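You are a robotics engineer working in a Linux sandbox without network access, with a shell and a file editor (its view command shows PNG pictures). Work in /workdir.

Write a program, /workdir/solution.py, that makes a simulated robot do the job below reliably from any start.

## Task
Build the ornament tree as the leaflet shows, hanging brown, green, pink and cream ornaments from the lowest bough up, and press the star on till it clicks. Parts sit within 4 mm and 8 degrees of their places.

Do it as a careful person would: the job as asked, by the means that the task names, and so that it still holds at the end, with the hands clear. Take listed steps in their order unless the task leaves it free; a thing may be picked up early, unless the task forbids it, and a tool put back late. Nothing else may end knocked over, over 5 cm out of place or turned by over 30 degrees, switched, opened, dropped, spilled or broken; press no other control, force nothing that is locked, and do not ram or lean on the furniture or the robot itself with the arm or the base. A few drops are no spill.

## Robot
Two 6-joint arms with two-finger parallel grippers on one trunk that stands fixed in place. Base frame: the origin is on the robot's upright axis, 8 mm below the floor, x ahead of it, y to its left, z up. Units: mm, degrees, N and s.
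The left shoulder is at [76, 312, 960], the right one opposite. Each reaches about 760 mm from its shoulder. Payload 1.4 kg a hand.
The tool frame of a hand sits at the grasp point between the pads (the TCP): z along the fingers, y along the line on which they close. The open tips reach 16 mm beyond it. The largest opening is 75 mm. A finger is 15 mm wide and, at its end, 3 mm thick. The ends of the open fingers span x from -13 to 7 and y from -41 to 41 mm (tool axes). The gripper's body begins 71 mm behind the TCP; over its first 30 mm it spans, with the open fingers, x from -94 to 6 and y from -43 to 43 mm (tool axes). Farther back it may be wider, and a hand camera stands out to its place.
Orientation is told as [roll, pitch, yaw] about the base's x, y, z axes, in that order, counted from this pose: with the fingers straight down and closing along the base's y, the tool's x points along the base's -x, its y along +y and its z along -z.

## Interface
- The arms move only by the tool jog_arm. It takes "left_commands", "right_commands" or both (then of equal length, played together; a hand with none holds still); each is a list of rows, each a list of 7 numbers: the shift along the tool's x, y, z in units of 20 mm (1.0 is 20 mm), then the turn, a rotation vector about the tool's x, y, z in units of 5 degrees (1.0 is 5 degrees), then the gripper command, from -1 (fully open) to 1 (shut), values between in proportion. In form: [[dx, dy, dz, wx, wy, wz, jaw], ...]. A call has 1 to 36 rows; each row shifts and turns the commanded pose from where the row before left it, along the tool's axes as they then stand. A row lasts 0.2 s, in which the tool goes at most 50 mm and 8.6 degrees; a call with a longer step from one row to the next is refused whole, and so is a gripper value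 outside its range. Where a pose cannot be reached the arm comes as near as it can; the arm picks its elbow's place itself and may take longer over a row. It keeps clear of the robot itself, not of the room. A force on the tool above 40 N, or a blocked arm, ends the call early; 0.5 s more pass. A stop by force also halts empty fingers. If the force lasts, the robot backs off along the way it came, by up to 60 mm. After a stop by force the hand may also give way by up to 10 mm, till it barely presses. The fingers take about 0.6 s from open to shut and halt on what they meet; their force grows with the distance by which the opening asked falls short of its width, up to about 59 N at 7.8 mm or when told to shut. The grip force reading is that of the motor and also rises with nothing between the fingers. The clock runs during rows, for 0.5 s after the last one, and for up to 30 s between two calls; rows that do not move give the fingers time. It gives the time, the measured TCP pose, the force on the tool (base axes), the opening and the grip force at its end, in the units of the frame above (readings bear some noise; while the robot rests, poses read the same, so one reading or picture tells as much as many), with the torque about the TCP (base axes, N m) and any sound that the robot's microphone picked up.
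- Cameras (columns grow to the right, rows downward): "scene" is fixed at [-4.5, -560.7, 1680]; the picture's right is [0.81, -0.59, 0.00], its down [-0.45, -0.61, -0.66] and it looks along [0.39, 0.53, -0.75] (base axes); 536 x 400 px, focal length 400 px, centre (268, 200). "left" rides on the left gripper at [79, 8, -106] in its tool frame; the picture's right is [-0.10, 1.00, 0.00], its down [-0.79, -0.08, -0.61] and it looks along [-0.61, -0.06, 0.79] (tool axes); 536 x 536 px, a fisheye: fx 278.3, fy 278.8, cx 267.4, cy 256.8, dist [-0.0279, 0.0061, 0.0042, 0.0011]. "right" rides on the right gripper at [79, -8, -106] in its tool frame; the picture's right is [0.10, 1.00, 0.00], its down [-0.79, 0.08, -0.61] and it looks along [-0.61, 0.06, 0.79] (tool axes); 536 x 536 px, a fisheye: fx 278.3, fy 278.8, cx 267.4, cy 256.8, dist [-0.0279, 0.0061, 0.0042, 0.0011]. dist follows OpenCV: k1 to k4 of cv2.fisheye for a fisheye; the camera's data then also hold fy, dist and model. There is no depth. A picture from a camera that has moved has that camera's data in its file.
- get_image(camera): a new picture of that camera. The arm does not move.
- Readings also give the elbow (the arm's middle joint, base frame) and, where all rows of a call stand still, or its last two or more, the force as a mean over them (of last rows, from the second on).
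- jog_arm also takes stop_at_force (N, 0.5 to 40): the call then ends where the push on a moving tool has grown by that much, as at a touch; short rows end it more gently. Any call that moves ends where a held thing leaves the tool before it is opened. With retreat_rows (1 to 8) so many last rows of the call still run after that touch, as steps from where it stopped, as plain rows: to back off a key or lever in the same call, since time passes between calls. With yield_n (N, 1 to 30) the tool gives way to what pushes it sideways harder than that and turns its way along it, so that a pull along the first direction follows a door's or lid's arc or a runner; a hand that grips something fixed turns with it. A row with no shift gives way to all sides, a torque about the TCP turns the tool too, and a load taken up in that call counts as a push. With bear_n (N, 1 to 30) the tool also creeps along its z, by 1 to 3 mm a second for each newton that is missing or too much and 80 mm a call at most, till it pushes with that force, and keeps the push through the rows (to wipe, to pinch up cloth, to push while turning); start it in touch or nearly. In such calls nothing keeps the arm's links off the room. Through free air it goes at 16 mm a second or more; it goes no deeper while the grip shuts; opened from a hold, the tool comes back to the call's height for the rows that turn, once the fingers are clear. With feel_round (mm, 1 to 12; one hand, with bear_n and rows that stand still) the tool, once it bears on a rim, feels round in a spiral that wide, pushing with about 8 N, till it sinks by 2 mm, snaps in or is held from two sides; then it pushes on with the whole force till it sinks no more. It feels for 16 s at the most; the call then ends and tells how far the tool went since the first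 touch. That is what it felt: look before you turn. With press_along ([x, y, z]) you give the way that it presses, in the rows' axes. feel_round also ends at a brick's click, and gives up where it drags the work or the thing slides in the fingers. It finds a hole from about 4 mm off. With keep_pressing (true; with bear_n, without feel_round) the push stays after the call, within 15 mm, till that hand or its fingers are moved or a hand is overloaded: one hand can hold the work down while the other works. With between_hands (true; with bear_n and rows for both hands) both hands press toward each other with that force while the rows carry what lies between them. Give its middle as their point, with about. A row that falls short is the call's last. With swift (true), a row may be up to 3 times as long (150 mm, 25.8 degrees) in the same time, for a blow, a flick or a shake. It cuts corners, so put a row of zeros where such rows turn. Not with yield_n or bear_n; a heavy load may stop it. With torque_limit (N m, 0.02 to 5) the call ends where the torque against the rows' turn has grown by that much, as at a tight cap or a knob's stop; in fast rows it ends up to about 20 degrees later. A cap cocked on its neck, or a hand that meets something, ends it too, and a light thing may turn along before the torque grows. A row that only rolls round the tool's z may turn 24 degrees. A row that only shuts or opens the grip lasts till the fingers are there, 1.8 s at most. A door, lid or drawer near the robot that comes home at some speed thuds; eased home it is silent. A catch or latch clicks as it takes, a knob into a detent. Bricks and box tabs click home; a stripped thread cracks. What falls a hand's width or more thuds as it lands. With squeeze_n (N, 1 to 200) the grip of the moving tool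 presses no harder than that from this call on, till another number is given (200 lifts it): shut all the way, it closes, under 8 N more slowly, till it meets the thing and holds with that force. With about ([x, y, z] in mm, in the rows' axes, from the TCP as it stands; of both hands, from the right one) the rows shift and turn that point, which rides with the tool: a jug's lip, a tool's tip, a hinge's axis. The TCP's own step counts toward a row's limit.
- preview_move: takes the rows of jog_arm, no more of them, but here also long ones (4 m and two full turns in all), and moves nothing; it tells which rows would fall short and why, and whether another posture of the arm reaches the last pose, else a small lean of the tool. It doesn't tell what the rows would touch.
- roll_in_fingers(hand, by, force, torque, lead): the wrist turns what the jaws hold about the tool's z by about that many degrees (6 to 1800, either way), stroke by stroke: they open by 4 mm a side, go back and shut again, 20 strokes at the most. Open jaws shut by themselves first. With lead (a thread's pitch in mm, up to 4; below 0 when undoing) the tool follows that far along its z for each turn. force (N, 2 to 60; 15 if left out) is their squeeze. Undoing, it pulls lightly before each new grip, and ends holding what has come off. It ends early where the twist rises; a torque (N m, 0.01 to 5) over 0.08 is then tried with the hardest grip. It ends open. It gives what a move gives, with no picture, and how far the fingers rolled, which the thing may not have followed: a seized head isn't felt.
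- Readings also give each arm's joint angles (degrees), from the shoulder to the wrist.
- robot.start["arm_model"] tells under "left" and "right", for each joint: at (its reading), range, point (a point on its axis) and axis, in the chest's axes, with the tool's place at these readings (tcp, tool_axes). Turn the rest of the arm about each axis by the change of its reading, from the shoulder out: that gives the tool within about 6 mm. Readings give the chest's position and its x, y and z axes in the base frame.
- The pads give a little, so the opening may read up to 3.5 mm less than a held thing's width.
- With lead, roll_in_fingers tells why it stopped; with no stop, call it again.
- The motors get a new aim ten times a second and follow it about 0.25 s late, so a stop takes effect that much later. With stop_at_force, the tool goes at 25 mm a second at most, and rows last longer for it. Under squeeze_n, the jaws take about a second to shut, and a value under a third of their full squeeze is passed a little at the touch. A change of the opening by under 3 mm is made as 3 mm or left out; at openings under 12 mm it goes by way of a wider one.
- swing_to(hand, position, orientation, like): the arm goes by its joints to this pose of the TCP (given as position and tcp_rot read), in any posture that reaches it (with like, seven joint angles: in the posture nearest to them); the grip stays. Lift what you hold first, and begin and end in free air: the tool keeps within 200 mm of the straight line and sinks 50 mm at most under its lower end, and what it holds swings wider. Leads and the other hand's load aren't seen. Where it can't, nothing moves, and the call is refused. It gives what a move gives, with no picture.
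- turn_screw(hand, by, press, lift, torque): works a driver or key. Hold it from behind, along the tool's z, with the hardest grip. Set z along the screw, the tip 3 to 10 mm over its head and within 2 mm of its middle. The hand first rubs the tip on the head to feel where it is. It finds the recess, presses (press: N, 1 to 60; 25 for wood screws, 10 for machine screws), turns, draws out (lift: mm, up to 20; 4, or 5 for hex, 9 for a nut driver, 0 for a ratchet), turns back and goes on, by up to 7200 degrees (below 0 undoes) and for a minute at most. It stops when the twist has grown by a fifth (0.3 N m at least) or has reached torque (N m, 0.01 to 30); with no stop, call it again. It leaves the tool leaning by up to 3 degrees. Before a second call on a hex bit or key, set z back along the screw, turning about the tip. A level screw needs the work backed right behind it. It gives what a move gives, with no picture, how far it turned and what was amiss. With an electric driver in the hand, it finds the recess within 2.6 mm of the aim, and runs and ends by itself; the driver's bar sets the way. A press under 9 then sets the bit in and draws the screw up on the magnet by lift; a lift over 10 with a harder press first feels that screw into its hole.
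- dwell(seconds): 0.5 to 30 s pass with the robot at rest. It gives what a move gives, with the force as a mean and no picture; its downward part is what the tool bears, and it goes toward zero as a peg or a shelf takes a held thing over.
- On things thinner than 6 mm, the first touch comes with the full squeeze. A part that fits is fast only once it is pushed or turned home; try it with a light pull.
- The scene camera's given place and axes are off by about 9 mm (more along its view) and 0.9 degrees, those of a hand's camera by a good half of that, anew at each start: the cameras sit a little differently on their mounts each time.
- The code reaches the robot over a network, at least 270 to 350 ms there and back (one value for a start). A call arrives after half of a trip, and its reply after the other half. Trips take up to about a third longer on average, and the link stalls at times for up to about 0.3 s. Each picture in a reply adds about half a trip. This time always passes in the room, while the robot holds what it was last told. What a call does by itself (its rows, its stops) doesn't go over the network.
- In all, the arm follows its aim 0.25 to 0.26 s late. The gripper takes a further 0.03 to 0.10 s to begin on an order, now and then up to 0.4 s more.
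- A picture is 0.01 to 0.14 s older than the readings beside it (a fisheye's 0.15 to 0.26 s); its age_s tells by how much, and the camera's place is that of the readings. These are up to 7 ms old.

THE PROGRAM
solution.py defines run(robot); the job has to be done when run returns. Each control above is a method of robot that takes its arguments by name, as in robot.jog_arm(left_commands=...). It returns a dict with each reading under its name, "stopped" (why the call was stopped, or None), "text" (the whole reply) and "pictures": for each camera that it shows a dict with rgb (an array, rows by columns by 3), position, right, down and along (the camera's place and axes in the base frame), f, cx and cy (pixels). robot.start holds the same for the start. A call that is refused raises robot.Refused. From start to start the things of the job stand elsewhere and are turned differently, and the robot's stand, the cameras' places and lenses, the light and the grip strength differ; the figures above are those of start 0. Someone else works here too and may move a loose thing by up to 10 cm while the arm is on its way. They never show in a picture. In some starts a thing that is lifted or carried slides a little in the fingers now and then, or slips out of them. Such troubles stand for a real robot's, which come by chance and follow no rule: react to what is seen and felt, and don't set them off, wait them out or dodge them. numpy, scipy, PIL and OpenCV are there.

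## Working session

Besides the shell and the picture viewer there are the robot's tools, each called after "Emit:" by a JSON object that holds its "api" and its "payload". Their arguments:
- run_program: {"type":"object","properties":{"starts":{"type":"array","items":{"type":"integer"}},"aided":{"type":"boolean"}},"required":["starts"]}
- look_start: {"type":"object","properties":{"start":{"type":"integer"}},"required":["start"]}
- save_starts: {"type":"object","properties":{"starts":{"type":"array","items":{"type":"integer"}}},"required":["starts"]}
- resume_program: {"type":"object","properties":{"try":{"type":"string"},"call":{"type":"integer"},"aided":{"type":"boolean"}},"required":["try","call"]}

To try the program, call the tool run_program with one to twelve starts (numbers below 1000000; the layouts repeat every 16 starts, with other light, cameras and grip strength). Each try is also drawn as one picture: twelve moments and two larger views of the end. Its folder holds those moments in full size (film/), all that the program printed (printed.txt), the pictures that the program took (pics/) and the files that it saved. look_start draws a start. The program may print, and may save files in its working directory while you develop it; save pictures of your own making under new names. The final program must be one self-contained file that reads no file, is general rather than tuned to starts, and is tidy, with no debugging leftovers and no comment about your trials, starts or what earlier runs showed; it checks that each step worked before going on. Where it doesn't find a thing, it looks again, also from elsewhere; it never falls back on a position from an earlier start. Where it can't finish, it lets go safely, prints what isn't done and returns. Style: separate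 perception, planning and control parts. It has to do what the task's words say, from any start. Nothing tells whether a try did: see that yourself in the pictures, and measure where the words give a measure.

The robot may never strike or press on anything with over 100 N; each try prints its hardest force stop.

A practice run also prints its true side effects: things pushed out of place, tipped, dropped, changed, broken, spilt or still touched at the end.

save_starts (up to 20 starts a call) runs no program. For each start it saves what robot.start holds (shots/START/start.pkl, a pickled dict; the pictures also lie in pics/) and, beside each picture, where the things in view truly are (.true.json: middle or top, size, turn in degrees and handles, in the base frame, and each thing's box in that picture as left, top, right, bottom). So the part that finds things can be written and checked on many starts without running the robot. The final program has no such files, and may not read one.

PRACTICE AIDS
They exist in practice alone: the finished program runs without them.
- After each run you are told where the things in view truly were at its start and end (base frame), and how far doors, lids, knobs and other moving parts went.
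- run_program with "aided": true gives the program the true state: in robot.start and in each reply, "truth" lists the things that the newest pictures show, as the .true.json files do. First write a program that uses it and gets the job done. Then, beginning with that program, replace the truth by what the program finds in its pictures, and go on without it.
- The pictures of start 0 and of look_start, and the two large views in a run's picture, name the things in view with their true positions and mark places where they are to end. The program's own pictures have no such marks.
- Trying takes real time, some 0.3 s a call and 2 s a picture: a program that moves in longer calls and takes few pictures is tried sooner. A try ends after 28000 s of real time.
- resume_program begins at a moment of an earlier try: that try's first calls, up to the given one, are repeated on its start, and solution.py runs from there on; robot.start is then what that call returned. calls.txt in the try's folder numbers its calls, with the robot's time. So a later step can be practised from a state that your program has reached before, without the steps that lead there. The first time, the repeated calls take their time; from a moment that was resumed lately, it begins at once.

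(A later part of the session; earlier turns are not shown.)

Emit:
{"api": "run_program", "payload": {"starts": [92,49,48,62,58,52,51,55,56,57]}}

```text
start 92: the program ran to its end; ended at 2445 s after 871 calls; force stops 0; side effects: none; picture: runs/028_start92/film.png
truly, at the start (base frame, mm): ornament tree stand middle [562.0, 130.0, 870.0], turned -110.0 degrees; turned trunk middle [449.0, -336.0, 758.0], turned 1.0 degrees; longest fir bough middle [637.0, 520.0, 775.0], turned -80.0 degrees; little brown paper ball middle [368.0, -56.0, 798.0], turned -89.0 degrees; little brown paper ball middle [369.0, -136.0, 798.0], turned -89.0 degrees; trunk bead middle [446.0, -230.0, 777.0], turned -89.0 degrees; long fir bough middle [574.0, 509.0, 775.0], turned -80.0 degrees; little green paper ball middle [374.0, -271.0, 798.0], turned 130.0 degrees; little green paper ball middle [443.0, -135.0, 798.0], turned -89.0 degrees; trunk bead middle [511.0, -229.0, 777.0], turned -89.0 degrees; short fir bough middle [512.0, 498.0, 775.0], turned -80.0 degrees; little pink paper drop middle [516.0, -54.0, 798.0], turned -89.0 degrees; little pink paper drop middle [517.0, -134.0, 798.0], turned -89.0 degrees; trunk bead middle [576.0, -229.0, 777.0], turned -89.0 degrees; shortest fir bough middle [441.0, 542.0, 775.0], turned -80.0 degrees; little cream paper drop middle [590.0, -53.0, 798.0], turned -89.0 degrees
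truly, at the end (base frame, mm): ornament tree stand middle [558.0, 140.0, 870.0], turned -117.0 degrees; turned trunk middle [558.0, 140.0, 796.0], turned 154.0 degrees; longest fir bough middle [558.0, 140.0, 836.0], turned 63.0 degrees; little brown paper ball middle [507.0, 43.0, 798.0], turned -118.0 degrees; little brown paper ball middle [607.0, 239.0, 799.0], turned -116.0 degrees; trunk bead middle [558.0, 140.0, 952.0], turned -28.0 degrees; long fir bough middle [558.0, 140.0, 882.0], turned -28.0 degrees; little green paper ball middle [640.0, 99.0, 845.0], turned -27.0 degrees; little green paper ball middle [476.0, 182.0, 845.0], turned -25.0 degrees; trunk bead middle [558.0, 141.0, 905.0], turned -28.0 degrees; short fir bough middle [558.0, 140.0, 929.0], turned 61.0 degrees; little pink paper drop middle [523.0, 78.0, 892.0], turned -126.0 degrees; little pink paper drop middle [592.0, 204.0, 892.0], turned -118.0 degrees; trunk bead middle [558.0, 141.0, 858.0], turned 153.0 degrees; shortest fir bough middle [558.0, 140.0, 976.0], turned -27.0 degrees; little cream paper drop middle [511.0, 166.0, 939.0], turned -25.0 degrees

start 49: the program ran to its end; ended at 2396 s after 860 calls; force stops 0; side effects: none; picture: runs/028_start49/film.png
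truly, at the start (base frame, mm): ornament tree stand middle [566.0, -35.0, 874.0], turned 162.0 degrees; turned trunk middle [492.0, -495.0, 762.0], turned 160.0 degrees; longest fir bough middle [658.0, 286.0, 779.0], turned -106.0 degrees; little brown paper ball middle [389.0, -462.0, 763.0], turned 173.0 degrees; little brown paper ball middle [370.0, -263.0, 802.0], turned 91.0 degrees; trunk bead middle [394.0, -341.0, 781.0], turned -108.0 degrees; long fir bough middle [597.0, 304.0, 779.0], turned -106.0 degrees; little green paper ball middle [446.0, -174.0, 802.0], turned -108.0 degrees; little green paper ball middle [319.0, -438.0, 764.0], turned 17.0 degrees; trunk bead middle [455.0, -361.0, 781.0], turned -108.0 degrees; short fir bough middle [537.0, 321.0, 779.0], turned -106.0 degrees; little pink paper drop middle [517.0, -197.0, 802.0], turned -108.0 degrees; little pink paper drop middle [492.0, -273.0, 802.0], turned -108.0 degrees; trunk bead middle [517.0, -381.0, 781.0], turned -108.0 degrees; shortest fir bough middle [492.0, 392.0, 779.0], turned -106.0 degrees; little cream paper drop middle [587.0, -220.0, 802.0], turned -108.0 degrees
truly, at the end (base frame, mm): ornament tree stand middle [565.0, -26.0, 874.0], turned 162.0 degrees; turned trunk middle [565.0, -26.0, 800.0], turned 71.0 degrees; longest fir bough middle [565.0, -26.0, 840.0], turned -18.0 degrees; little brown paper ball middle [669.0, -60.0, 803.0], turned -18.0 degrees; little brown paper ball middle [461.0, 9.0, 803.0], turned 161.0 degrees; trunk bead middle [565.0, -26.0, 956.0], turned -108.0 degrees; long fir bough middle [565.0, -26.0, 887.0], turned -107.0 degrees; little green paper ball middle [539.0, -114.0, 850.0], turned -106.0 degrees; little green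 paper ball middle [592.0, 61.0, 850.0], turned 69.0 degrees; trunk bead middle [565.0, -26.0, 862.0], turned -109.0 degrees; short fir bough middle [565.0, -26.0, 934.0], turned -18.0 degrees; little pink paper drop middle [496.0, -3.0, 897.0], turned 169.0 degrees; little pink paper drop middle [633.0, -49.0, 897.0], turned -18.0 degrees; trunk bead middle [565.0, -26.0, 909.0], turned -108.0 degrees; shortest fir bough middle [565.0, -26.0, 981.0], turned 72.0 degrees; little cream paper drop middle [549.0, -78.0, 944.0], turned -114.0 degrees

start 48: the program ran to its end; ended at 2188 s after 763 calls; force stops 0; side effects: none; picture: runs/028_start48/film.png
truly, at the start (base frame, mm): ornament tree stand middle [405.0, 221.0, 873.0], turned -66.0 degrees; turned trunk middle [399.0, -121.0, 795.0], turned 27.0 degrees; longest fir bough middle [478.0, 545.0, 777.0], turned -82.0 degrees; little brown paper ball middle [272.0, 59.0, 762.0], turned 88.0 degrees; little brown paper ball middle [353.0, -33.0, 800.0], turned 11.0 degrees; trunk bead middle [485.0, -151.0, 780.0], turned -78.0 degrees; long fir bough middle [416.0, 535.0, 777.0], turned -82.0 degrees; little green paper ball middle [647.0, -240.0, 762.0], turned -161.0 degrees; little green paper ball middle [323.0, -208.0, 756.0], turned 110.0 degrees; trunk bead middle [548.0, -137.0, 780.0], turned -78.0 degrees; short fir bough middle [354.0, 526.0, 777.0], turned -82.0 degrees; little pink paper drop middle [519.0, 35.0, 801.0], turned -78.0 degrees; little pink paper drop middle [535.0, -43.0, 801.0], turned -78.0 degrees; trunk bead middle [612.0, -124.0, 780.0], turned -78.0 degrees; shortest fir bough middle [283.0, 571.0, 777.0], turned -82.0 degrees; little cream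 paper drop middle [591.0, 51.0, 801.0], turned -78.0 degrees
truly, at the end (base frame, mm): ornament tree stand middle [404.0, 222.0, 873.0], turned -65.0 degrees; turned trunk middle [404.0, 222.0, 799.0], turned 114.0 degrees; longest fir bough middle [404.0, 222.0, 838.0], turned 114.0 degrees; little brown paper ball middle [449.0, 122.0, 801.0], turned -66.0 degrees; little brown paper ball middle [360.0, 323.0, 801.0], turned -67.0 degrees; trunk bead middle [404.0, 222.0, 861.0], turned -66.0 degrees; long fir bough middle [404.0, 222.0, 885.0], turned 24.0 degrees; little green paper ball middle [488.0, 261.0, 848.0], turned 25.0 degrees; little green paper ball middle [320.0, 185.0, 848.0], turned 24.0 degrees; trunk bead middle [404.0, 222.0, 907.0], turned -67.0 degrees; short fir bough middle [404.0, 222.0, 932.0], turned 116.0 degrees; little pink paper drop middle [374.0, 287.0, 895.0], turned -68.0 degrees; little pink paper drop middle [435.0, 157.0, 895.0], turned -68.0 degrees; trunk bead middle [404.0, 222.0, 954.0], turned -66.0 degrees; shortest fir bough middle [404.0, 222.0, 979.0], turned 25.0 degrees; little cream paper drop middle [356.0, 200.0, 942.0], turned 23.0 degrees

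start 62: the program ran to its end; ended at 2201 s after 769 calls; force stops 0; side effects: none; picture: runs/028_start62/film.png
truly, at the start (base frame, mm): ornament tree stand middle [372.0, 198.0, 875.0], turned 25.0 degrees; turned trunk middle [283.0, -203.0, 797.0], turned 27.0 degrees; longest fir bough middle [484.0, 484.0, 779.0], turned -81.0 degrees; little brown paper ball middle [275.0, -58.0, 802.0], turned -82.0 degrees; little brown paper ball middle [222.0, 50.0, 764.0], turned -159.0 degrees; trunk bead middle [375.0, -221.0, 782.0], turned -82.0 degrees; long fir bough middle [421.0, 475.0, 779.0], turned -81.0 degrees; little green paper ball middle [349.0, -48.0, 802.0], turned -82.0 degrees; little green paper ball middle [487.0, -315.0, 764.0], turned 45.0 degrees; trunk bead middle [439.0, -212.0, 782.0], turned -82.0 degrees; short fir bough middle [359.0, 466.0, 779.0], turned -81.0 degrees; little pink paper drop middle [422.0, -38.0, 802.0], turned -82.0 degrees; little pink paper drop middle [433.0, -117.0, 802.0], turned -82.0 degrees; trunk bead middle [503.0, -203.0, 782.0], turned -82.0 degrees; shortest fir bough middle [288.0, 511.0, 779.0], turned -81.0 degrees; little cream paper drop middle [495.0, -27.0, 802.0], turned -82.0 degrees
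truly, at the end (base frame, mm): ornament tree stand middle [374.0, 200.0, 875.0], turned 25.0 degrees; turned trunk middle [374.0, 200.0, 801.0], turned 25.0 degrees; longest fir bough middle [374.0, 200.0, 840.0], turned 115.0 degrees; little brown paper ball middle [421.0, 101.0, 803.0], turned -64.0 degrees; little brown paper ball middle [326.0, 299.0, 803.0], turned 116.0 degrees; trunk bead middle [374.0, 200.0, 909.0], turned -64.0 degrees; long fir bough middle [374.0, 200.0, 887.0], turned 25.0 degrees; little green paper ball middle [291.0, 160.0, 850.0], turned 27.0 degrees; little green paper ball middle [457.0, 240.0, 850.0], turned -154.0 degrees; trunk bead middle [374.0, 200.0, 862.0], turned -65.0 degrees; short fir bough middle [374.0, 200.0, 934.0], turned 117.0 degrees; little pink paper drop middle [342.0, 265.0, 897.0], turned -57.0 degrees; little pink paper drop middle [408.0, 137.0, 897.0], turned -63.0 degrees; trunk bead middle [374.0, 200.0, 956.0], turned -64.0 degrees; shortest fir bough middle [374.0, 200.0, 981.0], turned 25.0 degrees; little cream paper drop middle [325.0, 177.0, 944.0], turned 24.0 degrees

start 58: the program ran to its end; ended at 2244 s after 759 calls; force stops 0; side effects: none; picture: runs/028_start58/film.png
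truly, at the start (base frame, mm): ornament tree stand middle [476.0, 200.0, 872.0], turned -149.0 degrees; turned trunk middle [355.0, -174.0, 794.0], turned -125.0 degrees; longest fir bough middle [546.0, 535.0, 777.0], turned -96.0 degrees; little brown paper ball middle [374.0, -30.0, 800.0], turned -88.0 degrees; little brown paper ball middle [376.0, -110.0, 800.0], turned -88.0 degrees; trunk bead middle [455.0, -202.0, 779.0], turned -88.0 degrees; long fir bough middle [484.0, 541.0, 777.0], turned -96.0 degrees; little green paper ball middle [388.0, 83.0, 762.0], turned -35.0 degrees; little green paper ball middle [450.0, -107.0, 800.0], turned -88.0 degrees; trunk bead middle [520.0, -201.0, 779.0], turned -88.0 degrees; short fir bough middle [421.0, 547.0, 777.0], turned -96.0 degrees; little pink paper drop middle [522.0, -25.0, 800.0], turned -88.0 degrees; little pink paper drop middle [524.0, -105.0, 800.0], turned -88.0 degrees; trunk bead middle [585.0, -199.0, 779.0], turned -88.0 degrees; shortest fir bough middle [364.0, 609.0, 777.0], turned -96.0 degrees; little cream paper drop middle [596.0, -23.0, 800.0], turned -88.0 degrees
truly, at the end (base frame, mm): ornament tree stand middle [481.0, 201.0, 872.0], turned -142.0 degrees; turned trunk middle [481.0, 201.0, 798.0], turned -142.0 degrees; longest fir bough middle [481.0, 201.0, 838.0], turned -52.0 degrees; little brown paper ball middle [415.0, 288.0, 801.0], turned -53.0 degrees; little brown paper ball middle [549.0, 114.0, 801.0], turned -52.0 degrees; trunk bead middle [481.0, 201.0, 860.0], turned -52.0 degrees; long fir bough middle [481.0, 201.0, 884.0], turned 37.0 degrees; little green paper ball middle [409.0, 144.0, 847.0], turned 38.0 degrees; little green paper ball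 middle [554.0, 258.0, 847.0], turned 38.0 degrees; trunk bead middle [481.0, 201.0, 907.0], turned -53.0 degrees; short fir bough middle [481.0, 201.0, 931.0], turned 128.0 degrees; little pink paper drop middle [438.0, 259.0, 894.0], turned -51.0 degrees; little pink paper drop middle [526.0, 145.0, 894.0], turned -53.0 degrees; trunk bead middle [481.0, 201.0, 954.0], turned -53.0 degrees; shortest fir bough middle [481.0, 201.0, 978.0], turned -143.0 degrees; little cream paper drop middle [438.0, 168.0, 942.0], turned -141.0 degrees

start 52: the program ran to its end; ended at 2372 s after 803 calls; force stops 0; side effects: none; picture: runs/028_start52/film.png
truly, at the start (base frame, mm): ornament tree stand middle [373.0, 350.0, 869.0], turned 177.0 degrees; turned trunk middle [347.0, -126.0, 791.0], turned -90.0 degrees; longest fir bough middle [395.0, 662.0, 774.0], turned -73.0 degrees; little brown paper ball middle [356.0, 152.0, 759.0], turned 37.0 degrees; little brown paper ball middle [351.0, -69.0, 797.0], turned 90.0 degrees; trunk bead middle [412.0, -126.0, 776.0], turned -90.0 degrees; long fir bough middle [335.0, 643.0, 774.0], turned -73.0 degrees; little green paper ball middle [357.0, -247.0, 759.0], turned -8.0 degrees; little green paper ball middle [410.0, -31.0, 797.0], turned -90.0 degrees; trunk bead middle [477.0, -126.0, 776.0], turned -90.0 degrees; short fir bough middle [275.0, 625.0, 774.0], turned -73.0 degrees; little pink paper drop middle [484.0, 49.0, 797.0], turned -90.0 degrees; little pink paper drop middle [484.0, -31.0, 797.0], turned -90.0 degrees; trunk bead middle [542.0, -126.0, 776.0], turned -90.0 degrees; shortest fir bough middle [199.0, 658.0, 774.0], turned -73.0 degrees; little cream paper drop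 middle [558.0, 49.0, 797.0], turned -90.0 degrees
truly, at the end (base frame, mm): ornament tree stand middle [379.0, 348.0, 869.0], turned 180.0 degrees; turned trunk middle [379.0, 348.0, 795.0], turned 0.0 degrees; longest fir bough middle [379.0, 348.0, 835.0], turned 180.0 degrees; little brown paper ball middle [269.0, 350.0, 798.0], turned 179.0 degrees; little brown paper ball middle [489.0, 349.0, 798.0], turned -180.0 degrees; trunk bead middle [379.0, 348.0, 857.0], turned 1.0 degrees; long fir bough middle [379.0, 348.0, 882.0], turned 90.0 degrees; little green paper ball middle [378.0, 440.0, 845.0], turned -89.0 degrees; little green paper ball middle [380.0, 256.0, 845.0], turned -89.0 degrees; trunk bead middle [379.0, 348.0, 904.0], turned 0.0 degrees; short fir bough middle [379.0, 348.0, 929.0], turned 180.0 degrees; little pink paper drop middle [307.0, 350.0, 892.0], turned 179.0 degrees; little pink paper drop middle [451.0, 349.0, 892.0], turned 2.0 degrees; trunk bead middle [379.0, 348.0, 951.0], turned 0.0 degrees; shortest fir bough middle [379.0, 348.0, 976.0], turned 90.0 degrees; little cream paper drop middle [380.0, 402.0, 939.0], turned -88.0 degrees

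start 51: the program ran to its end; ended at 2464 s after 903 calls; force stops 0; side effects: none; picture: runs/028_start51/film.png
truly, at the start (base frame, mm): ornament tree stand middle [447.0, 13.0, 861.0], turned -107.0 degrees; turned trunk middle [231.0, -440.0, 749.0], turned 158.0 degrees; longest fir bough middle [643.0, 262.0, 765.0], turned -99.0 degrees; little brown paper ball middle [321.0, -139.0, 789.0], turned -83.0 degrees; little brown paper ball middle [300.0, -256.0, 789.0], turned -110.0 degrees; trunk bead middle [340.0, -371.0, 768.0], turned -110.0 degrees; long fir bough middle [581.0, 272.0, 765.0], turned -99.0 degrees; little green paper ball middle [396.0, -205.0, 789.0], turned -110.0 degrees; little green paper ball middle [370.0, -281.0, 789.0], turned -110.0 degrees; trunk bead middle [401.0, -393.0, 768.0], turned -110.0 degrees; short fir bough middle [519.0, 282.0, 765.0], turned -99.0 degrees; little pink paper drop middle [466.0, -230.0, 789.0], turned -110.0 degrees; little pink paper drop middle [439.0, -305.0, 789.0], turned -110.0 degrees; trunk bead middle [462.0, -414.0, 768.0], turned -110.0 degrees; shortest fir bough middle [465.0, 347.0, 765.0], turned -99.0 degrees; little cream paper drop middle [536.0, -255.0, 789.0], turned -110.0 degrees
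truly, at the end (base frame, mm): ornament tree stand middle [447.0, 15.0, 861.0], turned -108.0 degrees; turned trunk middle [447.0, 15.0, 787.0], turned 161.0 degrees; longest fir bough middle [447.0, 15.0, 826.0], turned -16.0 degrees; little brown paper ball middle [341.0, 44.0, 789.0], turned -15.0 degrees; little brown paper ball middle [553.0, -13.0, 789.0], turned -15.0 degrees; trunk bead middle [447.0, 15.0, 849.0], turned -105.0 degrees; long fir bough middle [447.0, 15.0, 873.0], turned -108.0 degrees; little green paper ball middle [420.0, -72.0, 836.0], turned -107.0 degrees; little green paper ball middle [477.0, 102.0, 836.0], turned -106.0 degrees; trunk bead middle [447.0, 15.0, 896.0], turned -106.0 degrees; short fir bough middle [447.0, 15.0, 920.0], turned 162.0 degrees; little pink paper drop middle [379.0, 38.0, 883.0], turned 162.0 degrees; little pink paper drop middle [515.0, -8.0, 883.0], turned 162.0 degrees; trunk bead middle [447.0, 15.0, 943.0], turned -108.0 degrees; shortest fir bough middle [447.0, 15.0, 967.0], turned 72.0 degrees; little cream paper drop middle [432.0, -37.0, 930.0], turned -115.0 degrees

start 55: the program ran to its end; ended at 2314 s after 831 calls; force stops 0; side effects: none; picture: runs/028_start55/film.png
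truly, at the start (base frame, mm): ornament tree stand middle [522.0, 140.0, 860.0], turned 168.0 degrees; turned trunk middle [335.0, -225.0, 782.0], turned 108.0 degrees; longest fir bough middle [551.0, 508.0, 764.0], turned -85.0 degrees; little brown paper ball middle [352.0, 76.0, 749.0], turned -3.0 degrees; little brown paper ball middle [340.0, -161.0, 787.0], turned 99.0 degrees; trunk bead middle [431.0, -215.0, 767.0], turned -94.0 degrees; long fir bough middle [489.0, 503.0, 764.0], turned -85.0 degrees; little green paper ball middle [441.0, -41.0, 787.0], turned -94.0 degrees; little green paper ball middle [435.0, -120.0, 787.0], turned -94.0 degrees; trunk bead middle [496.0, -220.0, 767.0], turned -94.0 degrees; short fir bough middle [426.0, 497.0, 764.0], turned -85.0 degrees; little pink paper drop middle [515.0, -46.0, 787.0], turned -94.0 degrees; little pink paper drop middle [509.0, -126.0, 787.0], turned -94.0 degrees; trunk bead middle [560.0, -225.0, 767.0], turned -94.0 degrees; shortest fir bough middle [358.0, 547.0, 764.0], turned -85.0 degrees; little cream paper drop middle [589.0, -51.0, 787.0], turned -94.0 degrees
truly, at the end (base frame, mm): ornament tree stand middle [523.0, 142.0, 860.0], turned 167.0 degrees; turned trunk middle [523.0, 142.0, 786.0], turned 76.0 degrees; longest fir bough middle [523.0, 142.0, 825.0], turned 76.0 degrees; little brown paper ball middle [551.0, 248.0, 788.0], turned -105.0 degrees; little brown paper ball middle [496.0, 36.0, 788.0], turned 75.0 degrees; trunk bead middle [524.0, 142.0, 941.0], turned -104.0 degrees; long fir bough middle [523.0, 142.0, 872.0], turned -13.0 degrees; little green paper ball middle [434.0, 164.0, 835.0], turned -14.0 degrees; little green paper ball middle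 [613.0, 122.0, 835.0], turned 167.0 degrees; trunk bead middle [524.0, 142.0, 847.0], turned -102.0 degrees; short fir bough middle [523.0, 142.0, 919.0], turned 77.0 degrees; little pink paper drop middle [508.0, 72.0, 882.0], turned -103.0 degrees; little pink paper drop middle [540.0, 212.0, 882.0], turned -99.0 degrees; trunk bead middle [524.0, 142.0, 894.0], turned -104.0 degrees; shortest fir bough middle [524.0, 142.0, 966.0], turned -13.0 degrees; little cream paper drop middle [471.0, 155.0, 929.0], turned 166.0 degrees

start 56: the program ran to its end; ended at 2337 s after 806 calls; force stops 0; side effects: none; picture: runs/028_start56/film.png
truly, at the start (base frame, mm): ornament tree stand middle [339.0, 218.0, 873.0], turned -167.0 degrees; turned trunk middle [195.0, -119.0, 795.0], turned -102.0 degrees; longest fir bough middle [505.0, 538.0, 778.0], turned -95.0 degrees; little brown paper ball middle [248.0, 121.0, 763.0], turned 130.0 degrees; little brown paper ball middle [213.0, -63.0, 801.0], turned -113.0 degrees; trunk bead middle [247.0, -180.0, 780.0], turned -113.0 degrees; long fir bough middle [442.0, 543.0, 778.0], turned -95.0 degrees; little green paper ball middle [312.0, -18.0, 801.0], turned -113.0 degrees; little green paper ball middle [281.0, -91.0, 801.0], turned -113.0 degrees; trunk bead middle [306.0, -205.0, 780.0], turned -113.0 degrees; short fir bough middle [380.0, 549.0, 778.0], turned -95.0 degrees; little pink paper drop middle [380.0, -46.0, 801.0], turned -113.0 degrees; little pink paper drop middle [350.0, -120.0, 801.0], turned -113.0 degrees; trunk bead middle [366.0, -230.0, 780.0], turned -113.0 degrees; shortest fir bough middle [322.0, 610.0, 778.0], turned -95.0 degrees; little cream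 paper drop middle [449.0, -75.0, 801.0], turned -113.0 degrees
truly, at the end (base frame, mm): ornament tree stand middle [341.0, 214.0, 873.0], turned -167.0 degrees; turned trunk middle [342.0, 214.0, 799.0], turned -167.0 degrees; longest fir bough middle [341.0, 214.0, 839.0], turned -167.0 degrees; little brown paper ball middle [448.0, 239.0, 802.0], turned 13.0 degrees; little brown paper ball middle [234.0, 191.0, 802.0], turned -168.0 degrees; trunk bead middle [342.0, 214.0, 861.0], turned -167.0 degrees; long fir bough middle [341.0, 214.0, 886.0], turned -77.0 degrees; little green paper ball middle [360.0, 124.0, 849.0], turned -79.0 degrees; little green paper ball middle [322.0, 304.0, 849.0], turned -78.0 degrees; trunk bead middle [342.0, 214.0, 908.0], turned -77.0 degrees; short fir bough middle [342.0, 214.0, 933.0], turned -167.0 degrees; little pink paper drop middle [272.0, 197.0, 896.0], turned 16.0 degrees; little pink paper drop middle [411.0, 230.0, 896.0], turned 13.0 degrees; trunk bead middle [342.0, 214.0, 955.0], turned -79.0 degrees; shortest fir bough middle [342.0, 214.0, 980.0], turned 103.0 degrees; little cream paper drop middle [330.0, 266.0, 943.0], turned -78.0 degrees

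start 57: the program ran to its end; ended at 2062 s after 724 calls; force stops 0; side effects: none; picture: runs/028_start57/film.png
truly, at the start (base frame, mm): ornament tree stand middle [449.0, 33.0, 869.0], turned 133.0 degrees; turned trunk middle [266.0, -350.0, 791.0], turned -62.0 degrees; longest fir bough middle [571.0, 321.0, 773.0], turned -99.0 degrees; little brown paper ball middle [306.0, -171.0, 796.0], turned -125.0 degrees; little brown paper ball middle [273.0, -249.0, 797.0], turned 93.0 degrees; trunk bead middle [348.0, -387.0, 776.0], turned -92.0 degrees; long fir bough middle [509.0, 331.0, 773.0], turned -99.0 degrees; little green paper ball middle [423.0, -100.0, 758.0], turned -150.0 degrees; little green paper ball middle [349.0, -292.0, 796.0], turned -92.0 degrees; trunk bead middle [412.0, -390.0, 776.0], turned -92.0 degrees; short fir bough middle [447.0, 341.0, 773.0], turned -99.0 degrees; little pink paper drop middle [426.0, -215.0, 797.0], turned -92.0 degrees; little pink paper drop middle [423.0, -295.0, 797.0], turned -92.0 degrees; trunk bead middle [477.0, -392.0, 776.0], turned -92.0 degrees; shortest fir bough middle [393.0, 406.0, 773.0], turned -99.0 degrees; little cream paper drop middle [500.0, -218.0, 797.0], turned -92.0 degrees
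truly, at the end (base frame, mm): ornament tree stand middle [451.0, 30.0, 869.0], turned 131.0 degrees; turned trunk middle [450.0, 30.0, 795.0], turned 41.0 degrees; longest fir bough middle [451.0, 30.0, 834.0], turned 131.0 degrees; little brown paper ball middle [379.0, 113.0, 797.0], turned -49.0 degrees; little brown paper ball middle [524.0, -51.0, 797.0], turned -48.0 degrees; trunk bead middle [451.0, 30.0, 950.0], turned -49.0 degrees; long fir bough middle [451.0, 30.0, 881.0], turned 41.0 degrees; little green paper ball middle [520.0, 90.0, 844.0], turned 41.0 degrees; little green paper ball middle [381.0, -30.0, 844.0], turned -146.0 degrees; trunk bead middle [451.0, 30.0, 857.0], turned -139.0 degrees; short fir bough middle [451.0, 31.0, 928.0], turned 131.0 degrees; little pink paper drop middle [404.0, 85.0, 891.0], turned -47.0 degrees; little pink paper drop middle [497.0, -24.0, 891.0], turned -51.0 degrees; trunk bead middle [451.0, 30.0, 903.0], turned -49.0 degrees; shortest fir bough middle [451.0, 30.0, 975.0], turned -139.0 degrees; little cream paper drop middle [411.0, -6.0, 938.0], turned 42.0 degrees
```

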